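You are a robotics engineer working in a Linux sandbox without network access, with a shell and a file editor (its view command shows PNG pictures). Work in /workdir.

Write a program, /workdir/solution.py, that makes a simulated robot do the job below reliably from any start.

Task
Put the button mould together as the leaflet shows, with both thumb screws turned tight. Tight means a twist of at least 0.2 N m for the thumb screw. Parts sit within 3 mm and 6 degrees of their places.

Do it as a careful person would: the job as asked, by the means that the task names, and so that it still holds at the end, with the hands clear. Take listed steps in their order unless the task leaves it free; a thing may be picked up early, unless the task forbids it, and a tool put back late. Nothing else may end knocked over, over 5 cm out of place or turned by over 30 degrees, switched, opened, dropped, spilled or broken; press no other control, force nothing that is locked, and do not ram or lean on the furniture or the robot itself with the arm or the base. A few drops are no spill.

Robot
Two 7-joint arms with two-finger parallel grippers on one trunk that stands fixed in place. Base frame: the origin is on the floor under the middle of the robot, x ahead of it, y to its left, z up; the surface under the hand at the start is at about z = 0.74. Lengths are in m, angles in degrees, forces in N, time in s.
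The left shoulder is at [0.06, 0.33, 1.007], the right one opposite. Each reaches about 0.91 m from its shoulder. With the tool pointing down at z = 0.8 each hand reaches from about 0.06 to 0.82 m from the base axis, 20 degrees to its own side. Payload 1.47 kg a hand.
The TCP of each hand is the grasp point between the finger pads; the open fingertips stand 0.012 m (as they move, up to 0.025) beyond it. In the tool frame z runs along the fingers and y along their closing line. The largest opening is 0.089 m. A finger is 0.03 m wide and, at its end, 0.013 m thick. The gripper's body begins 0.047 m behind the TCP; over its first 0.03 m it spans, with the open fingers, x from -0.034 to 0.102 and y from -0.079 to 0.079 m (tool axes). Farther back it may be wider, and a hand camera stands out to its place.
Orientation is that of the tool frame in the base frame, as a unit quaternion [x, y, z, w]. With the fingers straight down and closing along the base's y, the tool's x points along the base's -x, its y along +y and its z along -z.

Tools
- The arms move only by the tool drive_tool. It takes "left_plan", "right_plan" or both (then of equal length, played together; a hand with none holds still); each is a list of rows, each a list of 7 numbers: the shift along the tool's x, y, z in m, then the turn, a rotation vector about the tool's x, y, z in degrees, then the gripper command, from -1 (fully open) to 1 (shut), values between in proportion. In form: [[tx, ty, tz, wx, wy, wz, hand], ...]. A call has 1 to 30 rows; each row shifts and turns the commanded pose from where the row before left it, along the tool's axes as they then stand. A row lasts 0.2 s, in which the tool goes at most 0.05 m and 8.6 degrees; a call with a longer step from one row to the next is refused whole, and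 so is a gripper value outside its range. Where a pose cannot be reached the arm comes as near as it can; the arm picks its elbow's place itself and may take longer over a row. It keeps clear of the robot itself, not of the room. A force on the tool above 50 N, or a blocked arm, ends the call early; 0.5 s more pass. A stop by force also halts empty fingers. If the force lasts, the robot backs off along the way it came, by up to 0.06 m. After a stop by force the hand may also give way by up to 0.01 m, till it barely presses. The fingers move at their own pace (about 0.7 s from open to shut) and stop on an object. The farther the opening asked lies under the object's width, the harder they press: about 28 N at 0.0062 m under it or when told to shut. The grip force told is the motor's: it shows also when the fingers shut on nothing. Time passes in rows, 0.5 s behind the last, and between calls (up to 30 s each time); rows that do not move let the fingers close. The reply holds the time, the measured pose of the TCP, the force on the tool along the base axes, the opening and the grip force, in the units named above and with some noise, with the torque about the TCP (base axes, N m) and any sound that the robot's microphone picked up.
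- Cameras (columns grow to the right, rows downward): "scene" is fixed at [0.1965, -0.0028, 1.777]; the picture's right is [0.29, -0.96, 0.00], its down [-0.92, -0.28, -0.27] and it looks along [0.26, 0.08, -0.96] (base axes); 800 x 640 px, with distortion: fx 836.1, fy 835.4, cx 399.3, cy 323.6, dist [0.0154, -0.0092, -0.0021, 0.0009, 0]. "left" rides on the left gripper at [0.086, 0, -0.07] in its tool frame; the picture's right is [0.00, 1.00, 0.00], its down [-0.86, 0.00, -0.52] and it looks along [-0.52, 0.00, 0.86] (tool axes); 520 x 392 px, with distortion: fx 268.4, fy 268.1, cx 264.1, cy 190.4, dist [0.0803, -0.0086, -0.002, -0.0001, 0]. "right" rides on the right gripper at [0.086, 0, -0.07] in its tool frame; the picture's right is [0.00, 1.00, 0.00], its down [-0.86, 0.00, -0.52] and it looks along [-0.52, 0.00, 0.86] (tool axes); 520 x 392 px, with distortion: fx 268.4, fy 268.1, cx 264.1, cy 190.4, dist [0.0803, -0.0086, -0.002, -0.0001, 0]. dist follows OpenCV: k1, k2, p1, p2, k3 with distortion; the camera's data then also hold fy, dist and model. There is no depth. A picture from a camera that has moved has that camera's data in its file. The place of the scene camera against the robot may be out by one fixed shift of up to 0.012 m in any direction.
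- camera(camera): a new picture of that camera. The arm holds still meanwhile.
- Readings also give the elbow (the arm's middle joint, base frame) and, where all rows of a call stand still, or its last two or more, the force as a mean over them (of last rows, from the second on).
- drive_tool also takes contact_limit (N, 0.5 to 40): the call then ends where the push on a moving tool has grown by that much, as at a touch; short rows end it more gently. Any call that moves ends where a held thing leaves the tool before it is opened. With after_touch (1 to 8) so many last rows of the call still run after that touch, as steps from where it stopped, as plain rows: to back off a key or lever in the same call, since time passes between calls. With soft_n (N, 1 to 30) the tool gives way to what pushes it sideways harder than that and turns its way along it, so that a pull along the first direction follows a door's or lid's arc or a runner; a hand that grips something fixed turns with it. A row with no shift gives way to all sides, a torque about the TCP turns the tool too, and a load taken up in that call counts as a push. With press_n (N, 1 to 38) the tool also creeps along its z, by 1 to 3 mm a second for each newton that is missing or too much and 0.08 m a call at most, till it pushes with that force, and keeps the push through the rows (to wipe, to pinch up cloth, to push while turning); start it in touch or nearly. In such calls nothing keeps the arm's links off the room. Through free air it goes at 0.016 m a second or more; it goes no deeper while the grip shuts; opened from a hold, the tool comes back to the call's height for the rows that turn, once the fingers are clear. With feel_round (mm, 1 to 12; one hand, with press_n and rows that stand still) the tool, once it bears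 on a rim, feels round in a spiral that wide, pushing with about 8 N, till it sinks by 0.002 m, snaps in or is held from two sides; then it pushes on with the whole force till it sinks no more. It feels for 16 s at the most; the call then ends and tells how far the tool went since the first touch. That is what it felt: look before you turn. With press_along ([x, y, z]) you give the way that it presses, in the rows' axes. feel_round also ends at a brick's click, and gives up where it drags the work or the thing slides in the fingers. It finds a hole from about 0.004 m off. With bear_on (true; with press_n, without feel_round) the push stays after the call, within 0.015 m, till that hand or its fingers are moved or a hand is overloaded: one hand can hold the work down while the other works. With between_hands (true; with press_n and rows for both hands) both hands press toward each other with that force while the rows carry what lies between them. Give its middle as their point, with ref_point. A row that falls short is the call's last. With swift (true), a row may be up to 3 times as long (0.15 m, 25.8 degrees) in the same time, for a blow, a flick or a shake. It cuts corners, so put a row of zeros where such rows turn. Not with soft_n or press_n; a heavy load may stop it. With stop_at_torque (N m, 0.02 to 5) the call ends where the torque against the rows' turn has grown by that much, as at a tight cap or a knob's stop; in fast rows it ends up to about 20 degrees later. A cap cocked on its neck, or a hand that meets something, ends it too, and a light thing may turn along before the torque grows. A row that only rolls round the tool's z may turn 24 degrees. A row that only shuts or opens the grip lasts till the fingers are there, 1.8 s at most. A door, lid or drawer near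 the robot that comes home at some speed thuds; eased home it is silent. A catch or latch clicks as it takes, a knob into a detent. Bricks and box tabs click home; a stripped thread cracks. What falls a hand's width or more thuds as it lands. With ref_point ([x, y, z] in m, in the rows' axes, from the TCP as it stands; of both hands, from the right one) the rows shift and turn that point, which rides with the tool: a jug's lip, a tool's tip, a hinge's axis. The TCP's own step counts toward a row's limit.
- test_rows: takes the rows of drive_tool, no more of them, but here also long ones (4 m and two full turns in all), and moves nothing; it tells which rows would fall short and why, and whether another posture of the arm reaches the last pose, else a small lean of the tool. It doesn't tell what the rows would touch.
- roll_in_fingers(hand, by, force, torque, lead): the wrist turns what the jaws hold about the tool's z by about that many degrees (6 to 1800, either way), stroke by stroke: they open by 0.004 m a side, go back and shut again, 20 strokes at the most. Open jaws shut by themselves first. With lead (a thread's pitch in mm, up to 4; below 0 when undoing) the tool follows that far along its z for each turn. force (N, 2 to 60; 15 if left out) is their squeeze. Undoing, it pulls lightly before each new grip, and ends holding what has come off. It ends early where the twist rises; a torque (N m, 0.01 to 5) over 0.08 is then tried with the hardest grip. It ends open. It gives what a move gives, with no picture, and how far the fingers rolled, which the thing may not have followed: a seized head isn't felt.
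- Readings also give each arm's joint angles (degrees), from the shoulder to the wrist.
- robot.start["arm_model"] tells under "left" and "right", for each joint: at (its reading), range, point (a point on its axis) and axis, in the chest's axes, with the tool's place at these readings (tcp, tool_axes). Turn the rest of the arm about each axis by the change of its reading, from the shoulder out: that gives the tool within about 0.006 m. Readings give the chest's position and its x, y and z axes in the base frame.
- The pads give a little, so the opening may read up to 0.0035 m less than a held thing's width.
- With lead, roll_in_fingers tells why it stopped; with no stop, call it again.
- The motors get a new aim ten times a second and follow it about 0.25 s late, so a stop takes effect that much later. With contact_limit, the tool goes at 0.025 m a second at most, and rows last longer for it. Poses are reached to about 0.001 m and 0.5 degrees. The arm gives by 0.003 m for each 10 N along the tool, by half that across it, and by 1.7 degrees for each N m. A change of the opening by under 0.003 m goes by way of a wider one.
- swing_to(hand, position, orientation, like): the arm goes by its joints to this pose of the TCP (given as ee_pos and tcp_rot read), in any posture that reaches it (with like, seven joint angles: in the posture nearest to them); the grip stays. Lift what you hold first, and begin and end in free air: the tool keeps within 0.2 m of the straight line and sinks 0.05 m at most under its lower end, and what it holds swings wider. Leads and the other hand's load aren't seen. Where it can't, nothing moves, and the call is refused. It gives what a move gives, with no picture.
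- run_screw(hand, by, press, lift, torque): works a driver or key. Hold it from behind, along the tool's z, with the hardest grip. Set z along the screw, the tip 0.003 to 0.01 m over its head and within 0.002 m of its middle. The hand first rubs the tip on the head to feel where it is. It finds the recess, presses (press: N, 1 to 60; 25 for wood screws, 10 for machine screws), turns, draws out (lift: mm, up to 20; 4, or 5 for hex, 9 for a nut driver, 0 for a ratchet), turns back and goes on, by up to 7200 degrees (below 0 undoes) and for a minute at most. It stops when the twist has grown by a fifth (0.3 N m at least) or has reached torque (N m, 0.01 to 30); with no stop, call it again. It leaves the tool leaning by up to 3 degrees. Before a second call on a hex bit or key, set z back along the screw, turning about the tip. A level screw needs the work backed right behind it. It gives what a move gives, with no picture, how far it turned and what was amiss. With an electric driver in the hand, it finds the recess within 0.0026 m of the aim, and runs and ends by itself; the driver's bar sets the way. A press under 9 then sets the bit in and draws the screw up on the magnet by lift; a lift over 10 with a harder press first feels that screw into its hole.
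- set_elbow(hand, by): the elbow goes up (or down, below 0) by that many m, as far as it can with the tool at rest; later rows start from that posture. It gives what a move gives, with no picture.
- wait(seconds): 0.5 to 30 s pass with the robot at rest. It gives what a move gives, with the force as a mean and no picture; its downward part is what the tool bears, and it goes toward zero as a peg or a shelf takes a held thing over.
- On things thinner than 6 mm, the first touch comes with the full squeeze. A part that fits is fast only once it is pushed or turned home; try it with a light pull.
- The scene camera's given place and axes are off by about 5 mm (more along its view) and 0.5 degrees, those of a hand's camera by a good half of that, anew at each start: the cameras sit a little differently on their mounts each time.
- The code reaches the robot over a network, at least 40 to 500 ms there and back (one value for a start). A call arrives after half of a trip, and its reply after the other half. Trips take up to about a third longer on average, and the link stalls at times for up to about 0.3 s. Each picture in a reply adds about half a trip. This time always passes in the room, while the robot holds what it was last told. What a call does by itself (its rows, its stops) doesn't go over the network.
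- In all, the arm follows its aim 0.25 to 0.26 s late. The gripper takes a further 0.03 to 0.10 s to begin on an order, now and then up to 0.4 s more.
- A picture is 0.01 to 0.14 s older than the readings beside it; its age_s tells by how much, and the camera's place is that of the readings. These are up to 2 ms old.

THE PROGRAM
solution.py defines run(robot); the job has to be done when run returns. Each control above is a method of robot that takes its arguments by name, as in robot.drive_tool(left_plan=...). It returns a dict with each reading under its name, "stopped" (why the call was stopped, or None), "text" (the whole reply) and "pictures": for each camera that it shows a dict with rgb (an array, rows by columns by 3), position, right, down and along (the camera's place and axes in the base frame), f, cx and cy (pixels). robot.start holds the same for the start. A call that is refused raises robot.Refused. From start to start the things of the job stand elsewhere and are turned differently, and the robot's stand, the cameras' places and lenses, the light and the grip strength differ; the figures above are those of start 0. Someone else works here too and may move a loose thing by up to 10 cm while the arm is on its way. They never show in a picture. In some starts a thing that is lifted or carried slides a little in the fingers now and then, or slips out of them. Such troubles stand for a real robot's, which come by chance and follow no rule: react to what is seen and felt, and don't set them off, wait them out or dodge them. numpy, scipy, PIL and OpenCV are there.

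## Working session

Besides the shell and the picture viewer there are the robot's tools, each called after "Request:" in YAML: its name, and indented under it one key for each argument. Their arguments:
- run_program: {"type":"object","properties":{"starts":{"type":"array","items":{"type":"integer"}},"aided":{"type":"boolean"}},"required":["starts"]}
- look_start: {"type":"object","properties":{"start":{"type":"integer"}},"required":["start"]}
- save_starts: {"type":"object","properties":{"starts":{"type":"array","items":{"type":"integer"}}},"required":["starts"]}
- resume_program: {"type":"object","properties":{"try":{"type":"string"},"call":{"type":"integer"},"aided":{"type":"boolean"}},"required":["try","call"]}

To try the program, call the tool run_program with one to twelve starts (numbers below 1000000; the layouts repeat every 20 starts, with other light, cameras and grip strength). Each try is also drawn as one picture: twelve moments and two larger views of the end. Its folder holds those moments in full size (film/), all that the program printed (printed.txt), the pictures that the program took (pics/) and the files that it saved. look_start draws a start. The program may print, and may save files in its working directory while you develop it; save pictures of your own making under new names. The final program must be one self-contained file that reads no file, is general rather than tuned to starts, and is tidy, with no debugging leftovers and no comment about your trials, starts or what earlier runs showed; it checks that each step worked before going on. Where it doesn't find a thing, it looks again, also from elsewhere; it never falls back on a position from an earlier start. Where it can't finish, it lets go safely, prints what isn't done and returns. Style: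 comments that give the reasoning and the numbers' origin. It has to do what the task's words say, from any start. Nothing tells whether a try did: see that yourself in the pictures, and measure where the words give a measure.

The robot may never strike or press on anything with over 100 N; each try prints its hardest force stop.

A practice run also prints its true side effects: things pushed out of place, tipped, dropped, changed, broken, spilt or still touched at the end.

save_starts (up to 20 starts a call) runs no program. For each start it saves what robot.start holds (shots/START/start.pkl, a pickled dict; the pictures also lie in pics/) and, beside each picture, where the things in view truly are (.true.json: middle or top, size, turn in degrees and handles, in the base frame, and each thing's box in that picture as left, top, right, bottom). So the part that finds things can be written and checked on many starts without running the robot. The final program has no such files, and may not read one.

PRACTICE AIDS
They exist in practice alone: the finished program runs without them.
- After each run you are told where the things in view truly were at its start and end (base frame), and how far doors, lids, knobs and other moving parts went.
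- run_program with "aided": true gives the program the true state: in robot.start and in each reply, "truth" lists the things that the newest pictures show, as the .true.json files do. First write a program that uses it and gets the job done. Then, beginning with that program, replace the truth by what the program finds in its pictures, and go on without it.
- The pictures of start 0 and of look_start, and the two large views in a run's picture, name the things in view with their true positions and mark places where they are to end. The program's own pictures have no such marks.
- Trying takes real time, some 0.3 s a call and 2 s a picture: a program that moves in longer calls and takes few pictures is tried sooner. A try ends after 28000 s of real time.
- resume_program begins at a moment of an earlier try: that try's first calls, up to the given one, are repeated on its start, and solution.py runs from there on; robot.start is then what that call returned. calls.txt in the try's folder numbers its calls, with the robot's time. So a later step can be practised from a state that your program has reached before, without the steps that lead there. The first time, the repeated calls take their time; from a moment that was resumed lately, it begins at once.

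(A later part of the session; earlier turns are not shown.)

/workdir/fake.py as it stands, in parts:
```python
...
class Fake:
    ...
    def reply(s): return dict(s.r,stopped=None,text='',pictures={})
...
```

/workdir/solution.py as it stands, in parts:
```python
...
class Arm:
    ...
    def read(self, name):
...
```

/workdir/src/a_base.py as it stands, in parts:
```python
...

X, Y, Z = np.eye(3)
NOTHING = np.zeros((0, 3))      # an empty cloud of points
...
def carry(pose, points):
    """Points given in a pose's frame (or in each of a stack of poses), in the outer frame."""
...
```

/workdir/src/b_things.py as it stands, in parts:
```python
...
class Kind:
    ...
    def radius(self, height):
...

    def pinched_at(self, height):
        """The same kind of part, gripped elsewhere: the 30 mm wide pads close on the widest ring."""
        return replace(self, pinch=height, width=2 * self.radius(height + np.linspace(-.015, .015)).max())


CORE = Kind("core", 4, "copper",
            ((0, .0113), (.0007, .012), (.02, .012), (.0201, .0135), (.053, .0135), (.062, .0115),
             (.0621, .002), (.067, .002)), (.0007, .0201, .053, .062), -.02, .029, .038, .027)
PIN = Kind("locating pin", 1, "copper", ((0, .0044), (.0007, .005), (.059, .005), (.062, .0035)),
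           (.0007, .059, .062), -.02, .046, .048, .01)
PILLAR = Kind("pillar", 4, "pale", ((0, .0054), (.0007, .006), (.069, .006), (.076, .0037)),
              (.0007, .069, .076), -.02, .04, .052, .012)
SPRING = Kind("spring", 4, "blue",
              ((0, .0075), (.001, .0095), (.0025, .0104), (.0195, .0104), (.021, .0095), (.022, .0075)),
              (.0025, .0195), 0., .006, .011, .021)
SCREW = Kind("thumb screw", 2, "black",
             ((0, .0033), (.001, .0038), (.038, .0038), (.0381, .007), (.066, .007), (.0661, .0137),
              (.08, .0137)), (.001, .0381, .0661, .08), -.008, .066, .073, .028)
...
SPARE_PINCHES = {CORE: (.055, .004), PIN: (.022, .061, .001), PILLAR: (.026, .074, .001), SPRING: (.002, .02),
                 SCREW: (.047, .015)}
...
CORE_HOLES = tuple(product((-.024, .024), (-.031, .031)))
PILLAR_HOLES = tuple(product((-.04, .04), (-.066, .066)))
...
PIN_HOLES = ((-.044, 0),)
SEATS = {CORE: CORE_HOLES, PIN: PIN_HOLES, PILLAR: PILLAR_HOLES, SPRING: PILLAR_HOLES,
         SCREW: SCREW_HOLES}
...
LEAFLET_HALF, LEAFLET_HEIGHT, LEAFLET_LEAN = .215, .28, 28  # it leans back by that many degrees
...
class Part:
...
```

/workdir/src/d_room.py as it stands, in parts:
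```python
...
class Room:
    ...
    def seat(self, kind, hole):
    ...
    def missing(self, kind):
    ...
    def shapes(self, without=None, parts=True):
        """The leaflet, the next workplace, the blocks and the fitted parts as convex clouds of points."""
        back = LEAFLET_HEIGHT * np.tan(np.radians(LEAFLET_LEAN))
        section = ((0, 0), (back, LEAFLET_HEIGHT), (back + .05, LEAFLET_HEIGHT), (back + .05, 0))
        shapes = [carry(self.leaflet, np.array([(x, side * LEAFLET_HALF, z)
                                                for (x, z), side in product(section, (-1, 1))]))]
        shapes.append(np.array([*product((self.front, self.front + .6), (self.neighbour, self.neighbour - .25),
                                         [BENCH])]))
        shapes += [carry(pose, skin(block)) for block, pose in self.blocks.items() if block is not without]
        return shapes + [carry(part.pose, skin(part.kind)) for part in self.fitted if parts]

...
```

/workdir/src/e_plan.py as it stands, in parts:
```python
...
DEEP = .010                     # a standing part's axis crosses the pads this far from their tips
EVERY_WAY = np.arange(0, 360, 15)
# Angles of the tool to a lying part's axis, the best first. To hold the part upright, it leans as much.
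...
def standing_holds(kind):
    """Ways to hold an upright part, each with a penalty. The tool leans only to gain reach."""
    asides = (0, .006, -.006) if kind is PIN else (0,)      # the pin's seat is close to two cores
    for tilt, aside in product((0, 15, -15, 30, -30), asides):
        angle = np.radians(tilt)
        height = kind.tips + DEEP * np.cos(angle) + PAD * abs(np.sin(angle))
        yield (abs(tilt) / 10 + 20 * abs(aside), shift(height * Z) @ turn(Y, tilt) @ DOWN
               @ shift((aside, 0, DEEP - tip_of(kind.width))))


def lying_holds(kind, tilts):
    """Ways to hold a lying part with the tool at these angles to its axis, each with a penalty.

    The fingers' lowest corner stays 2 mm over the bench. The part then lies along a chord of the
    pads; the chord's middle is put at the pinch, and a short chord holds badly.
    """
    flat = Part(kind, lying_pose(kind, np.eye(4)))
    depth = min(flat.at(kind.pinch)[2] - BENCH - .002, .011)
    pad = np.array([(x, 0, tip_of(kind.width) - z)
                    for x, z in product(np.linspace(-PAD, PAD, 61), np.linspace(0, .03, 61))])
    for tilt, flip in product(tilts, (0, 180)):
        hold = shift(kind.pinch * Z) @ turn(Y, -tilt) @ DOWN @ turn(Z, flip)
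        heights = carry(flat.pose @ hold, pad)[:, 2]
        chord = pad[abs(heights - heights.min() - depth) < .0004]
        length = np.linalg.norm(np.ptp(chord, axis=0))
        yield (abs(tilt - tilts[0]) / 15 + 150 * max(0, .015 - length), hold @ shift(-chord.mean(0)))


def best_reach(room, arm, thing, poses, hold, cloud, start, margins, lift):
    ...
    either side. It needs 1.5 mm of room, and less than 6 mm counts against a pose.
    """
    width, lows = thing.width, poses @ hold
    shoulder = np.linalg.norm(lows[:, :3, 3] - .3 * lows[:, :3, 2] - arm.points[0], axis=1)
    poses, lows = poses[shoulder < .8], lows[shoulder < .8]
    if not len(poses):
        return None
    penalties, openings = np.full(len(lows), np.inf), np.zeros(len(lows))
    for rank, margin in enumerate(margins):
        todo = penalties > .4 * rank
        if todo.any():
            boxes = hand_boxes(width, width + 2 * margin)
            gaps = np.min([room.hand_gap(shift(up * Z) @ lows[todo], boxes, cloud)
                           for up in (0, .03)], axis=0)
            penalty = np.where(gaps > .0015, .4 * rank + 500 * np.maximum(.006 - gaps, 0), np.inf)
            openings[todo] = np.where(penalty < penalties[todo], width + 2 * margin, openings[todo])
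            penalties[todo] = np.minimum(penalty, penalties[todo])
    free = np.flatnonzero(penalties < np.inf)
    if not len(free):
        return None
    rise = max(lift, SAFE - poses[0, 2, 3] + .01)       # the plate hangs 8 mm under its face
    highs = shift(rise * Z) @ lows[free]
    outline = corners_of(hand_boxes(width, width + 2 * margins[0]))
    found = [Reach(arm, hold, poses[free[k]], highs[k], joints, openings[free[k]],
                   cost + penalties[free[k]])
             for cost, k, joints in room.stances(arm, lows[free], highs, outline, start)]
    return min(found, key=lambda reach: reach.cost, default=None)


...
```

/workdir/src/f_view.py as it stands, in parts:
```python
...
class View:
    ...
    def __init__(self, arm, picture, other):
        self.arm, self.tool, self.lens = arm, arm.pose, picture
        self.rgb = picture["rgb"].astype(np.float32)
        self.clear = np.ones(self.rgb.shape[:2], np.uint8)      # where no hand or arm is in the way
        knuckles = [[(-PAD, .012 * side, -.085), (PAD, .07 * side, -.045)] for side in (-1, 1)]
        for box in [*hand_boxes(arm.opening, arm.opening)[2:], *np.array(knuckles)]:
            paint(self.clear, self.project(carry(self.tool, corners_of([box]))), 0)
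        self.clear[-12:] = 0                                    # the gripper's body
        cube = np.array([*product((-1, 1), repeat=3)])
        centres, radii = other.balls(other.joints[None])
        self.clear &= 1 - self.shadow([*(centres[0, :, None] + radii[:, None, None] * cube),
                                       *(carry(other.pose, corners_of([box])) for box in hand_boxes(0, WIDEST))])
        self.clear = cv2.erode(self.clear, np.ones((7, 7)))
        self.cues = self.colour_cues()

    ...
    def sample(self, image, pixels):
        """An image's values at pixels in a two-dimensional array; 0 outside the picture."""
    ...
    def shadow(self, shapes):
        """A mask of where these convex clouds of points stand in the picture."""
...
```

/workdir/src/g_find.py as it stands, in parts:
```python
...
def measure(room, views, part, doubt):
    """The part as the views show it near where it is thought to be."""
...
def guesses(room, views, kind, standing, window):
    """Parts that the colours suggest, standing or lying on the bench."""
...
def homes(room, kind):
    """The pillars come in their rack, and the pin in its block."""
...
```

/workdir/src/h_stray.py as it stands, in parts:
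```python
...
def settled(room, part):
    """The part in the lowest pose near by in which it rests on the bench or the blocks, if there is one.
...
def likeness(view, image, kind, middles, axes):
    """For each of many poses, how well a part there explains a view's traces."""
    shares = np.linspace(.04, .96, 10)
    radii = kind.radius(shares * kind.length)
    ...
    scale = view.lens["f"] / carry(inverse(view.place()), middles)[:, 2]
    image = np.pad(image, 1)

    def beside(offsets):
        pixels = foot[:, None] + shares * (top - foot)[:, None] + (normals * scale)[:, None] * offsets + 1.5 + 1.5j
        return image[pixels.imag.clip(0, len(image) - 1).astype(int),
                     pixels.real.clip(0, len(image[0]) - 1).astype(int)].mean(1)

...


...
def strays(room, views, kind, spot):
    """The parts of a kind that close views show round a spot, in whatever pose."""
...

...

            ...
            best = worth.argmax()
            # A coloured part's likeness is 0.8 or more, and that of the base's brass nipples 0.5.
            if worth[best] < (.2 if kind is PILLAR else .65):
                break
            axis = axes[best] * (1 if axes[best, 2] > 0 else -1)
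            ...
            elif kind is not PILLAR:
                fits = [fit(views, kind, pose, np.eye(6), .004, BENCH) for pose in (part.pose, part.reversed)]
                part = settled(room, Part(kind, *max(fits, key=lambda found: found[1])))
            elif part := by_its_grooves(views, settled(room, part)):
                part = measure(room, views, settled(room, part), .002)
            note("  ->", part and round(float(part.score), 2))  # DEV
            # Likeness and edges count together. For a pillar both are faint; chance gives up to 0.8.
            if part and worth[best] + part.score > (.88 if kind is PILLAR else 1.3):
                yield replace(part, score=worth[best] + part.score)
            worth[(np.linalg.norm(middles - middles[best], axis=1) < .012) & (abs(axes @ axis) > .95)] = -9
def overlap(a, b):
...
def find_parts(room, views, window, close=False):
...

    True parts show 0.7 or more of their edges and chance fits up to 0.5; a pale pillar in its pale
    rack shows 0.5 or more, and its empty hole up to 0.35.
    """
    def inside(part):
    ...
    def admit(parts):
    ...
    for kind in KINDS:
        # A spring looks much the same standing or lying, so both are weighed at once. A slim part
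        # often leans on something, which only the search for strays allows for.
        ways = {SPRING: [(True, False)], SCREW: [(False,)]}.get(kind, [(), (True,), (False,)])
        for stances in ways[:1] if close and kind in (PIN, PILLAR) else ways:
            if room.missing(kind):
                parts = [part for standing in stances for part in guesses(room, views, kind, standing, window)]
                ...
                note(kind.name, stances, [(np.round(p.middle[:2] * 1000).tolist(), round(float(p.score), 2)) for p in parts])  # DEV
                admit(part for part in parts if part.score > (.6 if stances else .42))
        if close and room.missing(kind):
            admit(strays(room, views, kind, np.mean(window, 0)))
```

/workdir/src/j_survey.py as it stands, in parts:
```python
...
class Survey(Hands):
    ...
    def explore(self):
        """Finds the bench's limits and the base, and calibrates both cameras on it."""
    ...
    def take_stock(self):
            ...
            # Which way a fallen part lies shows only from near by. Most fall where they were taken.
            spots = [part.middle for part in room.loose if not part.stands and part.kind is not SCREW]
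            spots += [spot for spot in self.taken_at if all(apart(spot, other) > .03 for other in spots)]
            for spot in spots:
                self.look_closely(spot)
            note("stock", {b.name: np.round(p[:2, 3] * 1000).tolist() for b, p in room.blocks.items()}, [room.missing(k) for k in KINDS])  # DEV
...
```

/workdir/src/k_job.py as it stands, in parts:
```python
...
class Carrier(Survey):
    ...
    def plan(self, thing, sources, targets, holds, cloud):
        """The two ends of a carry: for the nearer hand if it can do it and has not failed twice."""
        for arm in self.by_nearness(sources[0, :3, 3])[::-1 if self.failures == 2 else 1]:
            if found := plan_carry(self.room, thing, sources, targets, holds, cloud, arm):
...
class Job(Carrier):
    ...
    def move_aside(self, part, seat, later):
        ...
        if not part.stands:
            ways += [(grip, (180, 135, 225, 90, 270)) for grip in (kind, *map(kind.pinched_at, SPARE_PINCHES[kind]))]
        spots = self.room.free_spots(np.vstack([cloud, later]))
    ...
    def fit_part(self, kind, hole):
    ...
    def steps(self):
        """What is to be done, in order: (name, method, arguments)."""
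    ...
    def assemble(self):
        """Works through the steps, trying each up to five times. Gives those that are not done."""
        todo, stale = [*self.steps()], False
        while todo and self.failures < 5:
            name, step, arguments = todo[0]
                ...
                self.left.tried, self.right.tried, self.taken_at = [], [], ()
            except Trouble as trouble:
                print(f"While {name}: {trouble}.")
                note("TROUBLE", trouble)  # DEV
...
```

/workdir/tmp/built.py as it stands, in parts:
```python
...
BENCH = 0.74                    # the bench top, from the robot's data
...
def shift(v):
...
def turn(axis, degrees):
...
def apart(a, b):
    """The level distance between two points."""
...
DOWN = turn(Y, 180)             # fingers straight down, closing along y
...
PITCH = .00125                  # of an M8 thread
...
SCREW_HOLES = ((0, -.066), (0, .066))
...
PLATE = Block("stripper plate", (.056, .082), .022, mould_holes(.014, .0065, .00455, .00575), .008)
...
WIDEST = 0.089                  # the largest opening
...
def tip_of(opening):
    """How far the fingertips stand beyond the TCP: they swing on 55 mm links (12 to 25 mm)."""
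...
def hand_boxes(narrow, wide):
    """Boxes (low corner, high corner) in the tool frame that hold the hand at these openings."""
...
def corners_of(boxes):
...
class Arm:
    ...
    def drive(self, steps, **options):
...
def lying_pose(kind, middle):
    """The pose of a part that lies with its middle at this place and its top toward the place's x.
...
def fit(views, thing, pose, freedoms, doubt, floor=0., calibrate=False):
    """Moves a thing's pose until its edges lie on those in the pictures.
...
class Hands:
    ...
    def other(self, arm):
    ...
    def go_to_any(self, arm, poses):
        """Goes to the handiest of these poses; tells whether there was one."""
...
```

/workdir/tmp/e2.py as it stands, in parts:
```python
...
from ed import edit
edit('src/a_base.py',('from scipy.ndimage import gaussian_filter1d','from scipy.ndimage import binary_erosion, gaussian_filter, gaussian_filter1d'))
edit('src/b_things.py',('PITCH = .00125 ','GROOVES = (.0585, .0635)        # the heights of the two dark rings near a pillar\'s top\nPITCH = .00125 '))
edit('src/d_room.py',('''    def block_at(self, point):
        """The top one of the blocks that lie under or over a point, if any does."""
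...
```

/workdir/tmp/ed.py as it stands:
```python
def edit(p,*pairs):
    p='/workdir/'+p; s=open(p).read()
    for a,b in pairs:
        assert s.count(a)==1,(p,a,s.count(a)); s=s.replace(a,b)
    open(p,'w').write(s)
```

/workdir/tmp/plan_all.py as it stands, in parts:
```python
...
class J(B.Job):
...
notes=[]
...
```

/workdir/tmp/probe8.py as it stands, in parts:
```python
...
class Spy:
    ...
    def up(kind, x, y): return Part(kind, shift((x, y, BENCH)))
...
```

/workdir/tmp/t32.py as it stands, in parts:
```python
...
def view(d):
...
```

```bash
cd /workdir && python3 - <<'EOF'
import sys; sys.path.insert(0,'tmp')
from ed import edit
edit('src/b_things.py',
('''    def pinched_at(self, height):
        """The same kind of part, gripped elsewhere: the 30 mm wide pads close on the widest ring."""
        return replace(self, pinch=height, width=2 * self.radius(height + np.linspace(-.015, .015)).max())
''','''    def grips(self):
        """The same kind of part with each grip that it offers when it lies, the usual one first."""
        yield self
        for height in SPARE_PINCHES[self]:      # the 30 mm wide pads close on the widest ring
            yield replace(self, pinch=height, width=2 * self.radius(height + np.linspace(-.015, .015)).max())
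        yield replace(self, pinch=self.length / 2, width=self.length)       # end to end
'''))
edit('src/d_room.py',
('''        section = ((0, 0), (back, LEAFLET_HEIGHT), (back + .05, LEAFLET_HEIGHT), (back + .05, 0))
''','''        # The leaflet is placed to about 8 mm, and its printed edge must not be taken for a pillar.
        section = ((-.015, 0), (back - .015, LEAFLET_HEIGHT), (back + .05, LEAFLET_HEIGHT), (back + .05, 0))
'''))
edit('src/e_plan.py',
('''    asides = (0, .006, -.006) if kind is PIN else (0,)      # the pin's seat is close to two cores
    for tilt, aside in product((0, 15, -15, 30, -30), asides):
''','''    dislike = 20 if kind is PIN else 200        # of a grip aside; the pin's seat is close to two cores
    for tilt, aside in product((0, 15, -15, 30, -30), ASIDES[:3] if kind is PIN else ASIDES):
'''),
('20 * abs(aside), shift(height','dislike * abs(aside), shift(height'),
('''EVERY_WAY =''','''ASIDES = (0, .006, -.006, .011, -.011)      # where room is short, a part is held off the pads' middle
EVERY_WAY ='''),
('''    pad = np.array([(x, 0, tip_of(kind.width) - z)
''','''    if kind.width == kind.length:               # for a part that has rolled against a block
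        for aside, flip in product(ASIDES, (90, -90)):
            yield (200 * abs(aside), shift(kind.pinch * Z) @ turn(Y, -90) @ DOWN @ turn(Z, flip)
                   @ shift((aside, 0, depth - tip_of(kind.width))))
        return
    pad = np.array([(x, 0, tip_of(kind.width) - z)
'''),
('''    for rank, margin in enumerate(margins):
''','''    widths = np.minimum(width + 2 * np.array(margins), WIDEST)
    for rank, opening in enumerate(widths):
'''),
('hand_boxes(width, width + 2 * margin)','hand_boxes(width, opening)'),
('penalties[todo], width + 2 * margin, openings','penalties[todo], opening, openings'),
('hand_boxes(width, width + 2 * margins[0])','hand_boxes(width, widths[0])'))
edit('src/h_stray.py',
('''            # A coloured part's likeness is 0.8 or more, and that of the base's brass nipples 0.5.
            if worth[best] < (.2 if kind is PILLAR else .65):
''','''            # A coloured part's likeness is 0.65 or more, and that of the base's brass nipples under 0.5.
            if worth[best] < (.2 if kind is PILLAR else .55):
'''),
('''                fits = [fit(views, kind, pose, np.eye(6), .004, BENCH) for pose in (part.pose, part.reversed)]
''','''                fits = [fit(views, kind, pose, np.eye(6), .004, BENCH)
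                        for pose in (part.pose, part.reversed)[:1 if part.stands else 2]]
'''),
('''            # Likeness and edges count together. For a pillar both are faint; chance gives up to 0.8.
            if part and worth[best] + part.score > (.88 if kind is PILLAR else 1.3):
''','''            # A lying pillar's edges are faint, but its grooves have vouched for it.
            if part and part.score > (.35 if kind is PILLAR and not part.stands else .6):
'''),
('''    True parts show 0.7 or more of their edges and chance fits up to 0.5; a pale pillar in its pale
    rack shows 0.5 or more, and its empty hole up to 0.35.
    """''','''    True parts show 0.7 or more of their edges and chance fits up to 0.5. A pillar may show only 0.5,
    and its empty hole up to 0.45; such weak finds count only if nothing better turns up.
    """'''),
('''        for stances in ways[:1] if close and kind in (PIN, PILLAR) else ways:
''','''        weak = []
        for stances in ways[:1] if close and kind in (PIN, PILLAR) else ways:
'''),
('''                admit(part for part in parts if part.score > (.6 if stances else .42))
        if close and room.missing(kind):
            admit(strays(room, views, kind, np.mean(window, 0)))
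''','''                admit(part for part in parts if part.score > (.6 if stances or close else .42))
                if kind is PILLAR and stances != (True,):
                    weak += [part for part in parts if part.score > .47]
        if close and room.missing(kind):
            admit(strays(room, views, kind, np.mean(window, 0)))
        admit(weak)
'''))
edit('src/j_survey.py',
('''            spots = [part.middle for part in room.loose if not part.stands and part.kind is not SCREW]
            spots += [spot for spot in self.taken_at if all(apart(spot, other) > .03 for other in spots)]
            for spot in spots:
''','''            spots = [part.middle for part in room.loose if not part.stands and part.kind is not SCREW]
            room.loose = [part for part in room.loose if part.stands or part.kind is SCREW]
            for spot in [spot for spot in self.taken_at if all(apart(spot, s) > .03 for s in spots)] + spots:
'''))
edit('src/k_job.py',
('for grip in (kind, *map(kind.pinched_at, SPARE_PINCHES[kind]))]','for grip in kind.grips()]'),
('self.failures == 2 else','self.failures % 3 == 2 else'),
('''for the nearer hand if it can do it and has not failed twice."""''','''for the nearer hand if it can; every third attempt prefers the other."""'''),
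('trying each up to five times','trying each up to seven times'),('self.failures < 5','self.failures < 7'))
EOF
cat > tmp/t49.py <<'EOF'
"""Plan a pick from the end state of a run: t49.py RUN"""
import sys; sys.path.insert(0,'/workdir'); sys.path.insert(0,'/workdir/tmp')
from plan_all import *
J.look_closely=lambda s,spot:None
def case(s,kind,pose,done):
    notes.clear(); t=time.time(); job=J(fake.Fake(B,s)); job.s=s; job.explore(); room=job.room
    for k,holes in done:
        for h in holes: room.fitted.append(Part(k,room.seat(k,h)))
        room.loose=[p for p in room.loose if p.kind is not k]
    room.loose=[p for p in room.loose if p.kind is not kind]+[Part(kind,pose)]; room.missing=lambda k:0
    try: job.fit_part(kind,SEATS[kind][0]); res='ok'
    except B.Trouble as e: res=str(e)
    print(s,kind.name,res,round(time.time()-t),' '.join(n[1] for n in notes if n[0]=='move'),flush=True)
full=[(CORE,CORE_HOLES),(PIN,PIN_HOLES)]
case(1,PILLAR,lying_pose(PILLAR,shift((.545,.104,0))@turn(Z,-165)),full+[(PILLAR,PILLAR_HOLES[1:])])
case(1,PILLAR,lying_pose(PILLAR,shift((.545,.098,0))@turn(Z,0)),full+[(PILLAR,PILLAR_HOLES[1:])])
case(0,SPRING,shift((.527,.22,BENCH)),full+[(PILLAR,PILLAR_HOLES),(SPRING,PILLAR_HOLES[1:])])
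case(0,CORE,lying_pose(CORE,shift((.44,.106,0))@turn(Z,0)),[(CORE,CORE_HOLES[1:])])
case(0,PIN,lying_pose(PIN,shift((.544,0.,0))@turn(Z,85)),[(CORE,CORE_HOLES)])
case(0,SCREW,lying_pose(SCREW,shift((.44,-.128,0))@turn(Z,5)),full+[(PILLAR,PILLAR_HOLES)])
EOF
python3 tmp/t49.py & python3 tmp/t46.py 8.1 10.1 15.4 18.4; wait
```

```text
8.1 pillar 90 z746 no pillar is within reach 10 
1 pillar no pillar is within reach 11 
10.1 pillar 90 z746 ok 17 pil12L9/9:2* pil12L36/54:4
1 pillar ok 17 pil76R0/0:3* pil12R36/54:4
15.4 pillar 90 z764 ok 7 pil12L21/21:5* pil12L36/54:4
0 spring ok 8 spr21L0/0:1
18.4 pillar 0 z796 ok 4 pil12L0/0:1
0 core ok 22 cor67L0/0:2* cor27L36/54:4
0 locating pin no locating pin is within reach 5 
0 thumb screw no thumb screw is within reach 4 
```

```bash
cd /workdir && (timeout 570 python3 tmp/plan_all.py 0 1 2 3 4 5 6 7 8 9 > tmp/pa0.txt 2>&1) & (cd /workdir; timeout 570 python3 tmp/plan_all.py 10 11 12 13 14 15 16 17 18 19 > tmp/pa1.txt 2>&1); wait; cat /workdir/tmp/pa0.txt /workdir/tmp/pa1.txt
```

```text
0 ok 38 cor27L15/15:2 scr28L27/54:2 scr28R27/54:2
1 ok 36 spr21L15/15:3 scr28L27/54:2 scr28R27/54:2
2 ok 49 scr28R9/9:1* spr21L30/30:3 spr21L15/15:2 scr28L15/66:1 scr28R15/66:1
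3 ok 32 spr21L15/15:2 scr28L27/54:2 scr28L27/54:2
4 ok 38 cor27L30/30:0 spr21L15/15:1 scr28L27/54:2 scr28R15/66:1
5 ok 41 cor27L15/15:0 spr21L15/15:1 scr28L27/54:2 scr28L27/54:2
6 ok 36 scr28R9/9:1* cor27L15/15:1 cor27L30/30:1 scr28R15/66:1 scr28L15/66:4
7 ok 37 cor27L15/15:1 scr28L27/54:2 scr28R27/54:2
8 ok 40 spr21L15/15:1 scr28L27/54:3 scr28R15/66:2
9 ok 62 scr14R9/9:3* scr14R9/9:3* cor27L15/15:2 pil12L15/15:1 pil12L15/15:1 pil12L15/15:1 spr21L30/30:2 scr28L15/66:1 scr28R15/66:1
10 ok 42 cor27L15/15:2 cor27L15/15:1 cor27L15/15:1 spr21L15/15:3 spr21L15/15:2 spr21L15/15:2 scr28L27/54:2 scr28L27/54:2
11 ok 38 cor27L15/15:1 spr21L15/15:2 spr21L15/15:2 scr28L15/66:2 scr28R15/66:1
12 ok 39 scr8L9/9:2* cor27L15/15:1 scr28L15/66:2 scr28R15/66:2
13 ok 38 spr21L15/15:2 scr28L27/54:2 scr28R27/54:2
14 ok 64 scr28R9/9:4* scr28L9/9:3* cor27L30/30:1 cor27L15/15:1 spr21L15/15:1 scr28L27/54:2 scr28R27/54:2
15 ok 37 scr14R9/9:2* cor27L15/15:0 cor27L15/15:0 pin10L15/15:2 spr21L15/15:2 scr28R27/54:2 scr28R27/54:2
16 ok 39 scr14R9/9:3* cor27L15/15:1 cor27L15/15:2 spr21L15/15:2 scr28L27/54:2 scr28R15/66:2
17 ok 56 spr21L15/15:3 spr21L30/30:2 scr28R15/66:2 scr28L27/54:2
18 ok 40 scr28R30/30:3* cor27L15/15:1 scr28L27/54:4 scr28R15/66:1
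19 ok 37 cor27L15/15:1 spr21L0/0:3 scr28L27/54:2 scr28R15/66:1
```

```bash
cd /workdir && python3 - <<'EOF'
import sys; sys.path.insert(0,'tmp')
from ed import edit
edit('src/k_job.py',
('''            except Trouble as trouble:
                print(f"While {name}''','''            except (Trouble, self.robot.Refused) as trouble:
                print(f"While {name}'''),
('''    except Trouble as trouble:
        print(f"While drawing''','''    except (Trouble, robot.Refused) as trouble:
        print(f"While drawing'''))
EOF
python3 build.py && awk 'length>110{print FILENAME":"FNR": "length}' solution.py | wc -l; awk 'length>112{print FNR": "length": "$0}' solution.py; wc -l solution.py; python3 - <<'EOF'
import ast,re
s=open('/workdir/solution.py').read(); t=ast.parse(s)
names=set()
for n in ast.walk(t):
    if isinstance(n,(ast.FunctionDef,ast.ClassDef)): names.add(n.name)
    if isinstance(n,ast.Name) and isinstance(n.ctx,ast.Store): names.add(n.id)
    if isinstance(n,ast.alias): names.add((n.asname or n.name).split('.')[0])
print([n for n in names if len(re.findall(r'\b'+n+r'\b',s))<2])
print(re.findall(r'.*(?:note\(|inject\(|DEV).*',s))
EOF
```

```text
17
750: 113:                                        *(carry(other.pose, corners_of([box])) for box in hand_boxes(0, WIDEST))])
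1191: 115:         pixels = foot[:, None] + shares * (top - foot)[:, None] + (normals * scale)[:, None] * offsets + 1.5 + 1.5j
1546: 114:             raise Trouble(f"the fingers stand {arm.opening * 1000:.0f} mm apart and do not hold the {thing.name}")
1564: 115:                 arm.drive([np.zeros(6)] * 2, press_n=3, feel_round=radius, press_along=(-arm.pose[2, :3]).tolist())
1763: 117:         for thing, seat in ((PLATE, room.blocks[PLATE]), *((SCREW, room.seat(SCREW, hole)) for hole in SCREW_HOLES)):
1810 solution.py
['X']
[]
```

```bash
cd /workdir && awk 'length>110 && !/# DEV$/{print FILENAME":"FNR": "$0}' src/*.py
```

```text
src/d_room.py:38:         shapes.append(np.array([*product((self.front, self.front + .6), (self.neighbour, self.neighbour - .25),
src/d_room.py:57:             parts += [Part(kind, self.seat(kind, hole)) for kind in (CORE, PIN, PILLAR) for hole in SEATS[kind]]
src/f_view.py:31:                                        *(carry(other.pose, corners_of([box])) for box in hand_boxes(0, WIDEST))])
src/f_view.py:260:     lines = view.sample(view.rgb if tone is None else tone, pixels[:, None] + steps[:, None] * normals[:, None])
src/h_stray.py:64:         pixels = foot[:, None] + shares * (top - foot)[:, None] + (normals * scale)[:, None] * offsets + 1.5 + 1.5j
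src/h_stray.py:83:             darkness += gaussian_filter1d(np.log(view.sample(view.rgb[..., 1], pixels) + 6).mean(0), 3, order=2)
src/h_stray.py:169:             if room.missing(part.kind) and not any(overlap(part, other) for other in room.loose + room.fitted):
src/h_stray.py:180:                 parts = [part for standing in stances for part in guesses(room, views, kind, standing, window)]
src/h_stray.py:181:                 parts = [measure(room, above, part, .004) for part in (parts if stances else homes(room, kind))
src/j_survey.py:25:             if any(self.go_to_any(arm, [above @ turn(Z, yaw + more) @ DOWN]) for more in (0, 20, -20, 40, -40)):
src/k_job.py:59:             raise Trouble(f"the fingers stand {arm.opening * 1000:.0f} mm apart and do not hold the {thing.name}")
src/k_job.py:79:                 arm.drive([np.zeros(6)] * 2, press_n=3, feel_round=radius, press_along=(-arm.pose[2, :3]).tolist())
src/k_job.py:162:         return pose if score > (.4 if thing is PLATE else .55) else None     # the cores hide much of the plate
src/k_job.py:271:             screw.pose[2, 3] = max(seat[2, 3], screw.pose[2, 3] - PITCH * reply.get("fingers rolled", 0) / 360)
src/k_job.py:284:         for thing, seat in ((PLATE, room.blocks[PLATE]), *((SCREW, room.seat(SCREW, hole)) for hole in SCREW_HOLES)):
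src/k_job.py:299:         for number, name in ((0, "tightening screw 1"), (1, "tightening screw 2"), (0, "trying screw 1 again")):
src/k_job.py:332:     print(f"Not done: {', '.join(undone)}." if undone else "The mould is assembled and both screws are tight.")
```

```bash
cd /workdir && python3 - <<'EOF'
import sys; sys.path.insert(0,'tmp')
from ed import edit
edit('src/a_base.py',('X, Y, Z = np.eye(3)','Y, Z = np.eye(3)[1:]'))
edit('src/d_room.py',
('''        shapes.append(np.array([*product((self.front, self.front + .6), (self.neighbour, self.neighbour - .25),
                                         [BENCH])]))
''','''        beside = product((self.front, self.front + .6), (self.neighbour, self.neighbour - .25), [BENCH])
        shapes.append(np.array([*beside]))
'''),
('''            parts += [Part(kind, self.seat(kind, hole)) for kind in (CORE, PIN, PILLAR) for hole in SEATS[kind]]
''','''            parts += [Part(kind, self.seat(kind, hole))
                      for kind in (CORE, PIN, PILLAR) for hole in SEATS[kind]]
'''))
edit('src/f_view.py',
('''        self.clear &= 1 - self.shadow([*(centres[0, :, None] + radii[:, None, None] * cube),
                                       *(carry(other.pose, corners_of([box])) for box in hand_boxes(0, WIDEST))])
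''','''        hand = [carry(other.pose, corners_of([box])) for box in hand_boxes(0, WIDEST)]
        self.clear &= 1 - self.shadow([*(centres[0, :, None] + radii[:, None, None] * cube), *hand])
'''),
('''    lines = view.sample(view.rgb if tone is None else tone, pixels[:, None] + steps[:, None] * normals[:, None])
''','''    image = view.rgb if tone is None else tone
    lines = view.sample(image, pixels[:, None] + steps[:, None] * normals[:, None])
'''))
edit('src/h_stray.py',
('''    image = np.pad(image, 1)

    def beside(offsets):
        pixels = foot[:, None] + shares * (top - foot)[:, None] + (normals * scale)[:, None] * offsets + 1.5 + 1.5j
''','''    image = np.pad(image, 1)            # pixels are complex numbers here; beyond the picture all is 0
    axis = foot[:, None] + shares * (top - foot)[:, None] + 1.5 + 1.5j

    def beside(offsets):
        pixels = axis + (normals * scale)[:, None] * offsets
'''),
('''            darkness += gaussian_filter1d(np.log(view.sample(view.rgb[..., 1], pixels) + 6).mean(0), 3, order=2)
''','''            lines = np.log(view.sample(view.rgb[..., 1], pixels) + 6)
            darkness += gaussian_filter1d(lines.mean(0), 3, order=2)
'''),
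('''            if room.missing(part.kind) and not any(overlap(part, other) for other in room.loose + room.fitted):
''','''            known = room.loose + room.fitted
            if room.missing(part.kind) and not any(overlap(part, other) for other in known):
'''),
('''                parts = [part for standing in stances for part in guesses(room, views, kind, standing, window)]
                parts = [measure(room, above, part, .004) for part in (parts if stances else homes(room, kind))
''','''                parts = [] if stances else homes(room, kind)
                for standing in stances:
                    parts += guesses(room, views, kind, standing, window)
                parts = [measure(room, above, part, .004) for part in parts
'''),
('''        # A spring looks much the same standing or lying, so both are weighed at once. A slim part
        # often leans on something, which only the search for strays allows for.
''','''        # A part is sought in its home, then standing, then lying. A spring looks much the same either
        # way, so both are weighed at once. A slim part often leans, which only `strays` allows for.
'''))
edit('src/j_survey.py',
('''            if any(self.go_to_any(arm, [above @ turn(Z, yaw + more) @ DOWN]) for more in (0, 20, -20, 40, -40)):
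''','''            poses = [above @ turn(Z, yaw + more) @ DOWN for more in (0, 20, -20, 40, -40)]
            if any(self.go_to_any(arm, [pose]) for pose in poses):
'''))
edit('src/k_job.py',
('''f"the fingers stand {arm.opening * 1000:.0f} mm apart and do not hold the {thing.name}"''',
 '''f"the fingers, {arm.opening * 1000:.0f} mm apart, do not hold the {thing.name}"'''),
('''                arm.drive([np.zeros(6)] * 2, press_n=3, feel_round=radius, press_along=(-arm.pose[2, :3]).tolist())
''','''                down = (-arm.pose[2, :3]).tolist()
                arm.drive([np.zeros(6)] * 2, press_n=3, feel_round=radius, press_along=down)
'''),
('''        return pose if score > (.4 if thing is PLATE else .55) else None     # the cores hide much of the plate
''','''        # The cores hide much of the plate.
        return pose if score > (.4 if thing is PLATE else .55) else None
'''),
('''            screw.pose[2, 3] = max(seat[2, 3], screw.pose[2, 3] - PITCH * reply.get("fingers rolled", 0) / 360)
''','''            turns = reply.get("fingers rolled", 0) / 360
            screw.pose[2, 3] = max(seat[2, 3], screw.pose[2, 3] - PITCH * turns)
'''),
('''        for thing, seat in ((PLATE, room.blocks[PLATE]), *((SCREW, room.seat(SCREW, hole)) for hole in SCREW_HOLES)):
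''','''        screws = [(SCREW, room.seat(SCREW, hole)) for hole in SCREW_HOLES]
        for thing, seat in ((PLATE, room.blocks[PLATE]), *screws):
'''),
('''        for number, name in ((0, "tightening screw 1"), (1, "tightening screw 2"), (0, "trying screw 1 again")):
            yield name, self.tighten, (SCREW_HOLES[::-1][number],)
''','''        second, first = SCREW_HOLES
        yield "tightening screw 1", self.tighten, (first,)
        yield "tightening screw 2", self.tighten, (second,)
        yield "trying screw 1 again", self.tighten, (first,)
'''),
('''    print(f"Not done: {', '.join(undone)}." if undone else "The mould is assembled and both screws are tight.")
''','''    if undone:
        print(f"Not done: {', '.join(undone)}.")
    else:
        print("The mould is assembled and both screws are tight.")
'''))
EOF
grep -n '\bX\b' src/*.py dev_world.py dev_drops.py | head; python3 build.py; (python3 tmp/t45.py tmp/f0.pkl 0 4 5 10 > tmp/o0.txt 2>&1) & (python3 tmp/t45.py tmp/f1.pkl 8 13 16 18 > tmp/o1.txt 2>&1); wait; cat tmp/o0.txt tmp/o1.txt | sed 's/ miss \[[^]]*\]//' | grep -v ' 0 [0-9]*s:.*d[01]\* 0/0' | cut -c1-200
```

```text
0.4 lar 90 20s: [0.83 d1 0/0] [0.81 d0 0/0] [1.22 d0* 90/90]  [[0.83, 0.81, 0.2]]
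10.1 lar 90 9s: [1.14 d3* 90/90]  []
10.3 lar 65 7s: [0.81 d0 0/0] [0.74 d1 0/0] [1.07 d2* 66/65]  [[0.81, 0.21, 0.74]]
10.4 lar 90 9s: [0.86 d0 0/0] [1.32 d2* 90/90]  [[0.86, 0.26, 0.14]]
4.4 lar 90 13s: [0.69 d1 0/0] [1.37 d1* 90/90] [0.94 d1 0/0]  [[0.15, 0.23, 0.69]]
4.6 lar 113 18s: [1.42 d1* 114/113]  [[0.24]]
5.0 ore 90 12s: [0.87 d1* 90/90]  []
5.1 pin 14 16s: [1.70 d1* 2/14]  [[0.3]]
13.1 lar 90 10s: [1.15 d1* 90/90] [0.53 d2 0/3]  [[0.12, 0.53]]
13.2 lar 90 27s: [0.65 d0 0/0] [1.22 d1* 95/90] [1.04 d1 90/90]  [[0.2, 0.18, 0.65]]
16.0 pin 124 8s: [1.71 d2* 123/124]  [[0.19]]
16.1 lar 113 16s: [0.77 d0 0/0] [1.37 d0* 113/113]  [[0.14, 0.77]]
18.2 lar 90 7s: [0.77 d1 0/0] [1.15 d2* 90/90]  [[0.13, 0.77]]
8.0 pin 90 11s: [1.91 d0* 90/90]  [[0.34]]
8.1 lar 90 14s: [1.20 d2* 90/90]  []
8.2 lar 90 14s: [0.84 d0 0/0] [1.20 d3* 90/90]  [[0.17, 0.12, 0.84]]
8.3 lar 114 14s: [0.83 d0 0/0] [1.26 d1* 113/114] [1.20 d2 90/90]  [[0.2, 0.22, 0.83]]
8.4 lar 116 12s: [1.42 d1* 116/116] [1.33 d5 90/90] [1.28 d1 114/114]  [[0.3]]
```

```bash
cd /workdir && python3 - <<'EOF'
import sys; sys.path.insert(0,'tmp')
from ed import edit
edit('src/h_stray.py',
('''                part = settled(room, Part(kind, *max(fits, key=lambda found: found[1])))
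''','''                free = Part(kind, *max(fits, key=lambda found: found[1]))
                part = measure(room, views, settled(room, free), .002)
                part = part if part.score > free.score - .1 else free       # it may lean on a block's side
'''))
EOF
(python3 tmp/t45.py tmp/f0.pkl 5 > tmp/o0.txt 2>&1) & (python3 tmp/t45.py tmp/f1.pkl 15 > tmp/o1.txt 2>&1); wait; cat tmp/o0.txt tmp/o1.txt | sed 's/ miss \[[^]]*\]//' | cut -c1-200; python3 build.py; cp solution.py tmp/solution_v1.py
```

```text
5.0 ore 90 9s: [0.87 d1* 90/90]  []
5.1 pin 14 12s: [1.70 d0* 14/14]  [[0.3]]
5.2 lar 0 17s: [0.86 d0* 0/0] [0.71 d0 0/0]  [[0.86, 0.71]]
5.3 lar 0 17s: [0.82 d1 0/0] [0.98 d0* 0/0]  [[0.82, 0.27]]
5.4 lar 0 6s: [0.88 d0* 0/0] [0.75 d0 0/0]  [[0.18, 0.88, 0.75]]
5.5 lar 0 5s: [0.92 d0 0/0] [0.83 d1* 0/0]  [[0.92, 0.83]]
5.6 ing 0 17s: [0.95 d0* 0/0] [1.80 d1 90/90]  []
15.2 pin 139 23s: [1.74 d1* 138/139]  [[0.16]]
15.3 lar 90 16s: [0.73 d2 0/3] [1.54 d1* 90/90]  [[0.73]]
15.4 lar 90 16s: [0.83 d0 0/0] [0.64 d1 0/3] [1.34 d0 90/90] [1.16 d1* 90/90]  [[0.26, 0.64, 0.83]]
15.5 lar 0 15s: [0.79 d0 0/0] [0.78 d1* 0/0] [1.34 d1 90/90]  [[0.17, 0.78, 0.79]]
15.6 lar 0 13s: [0.85 d1 0/0] [1.20 d1 90/90] [1.11 d0* 0/0] [0.98 d3 90/90]  [[0.85, 0.28]]
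```

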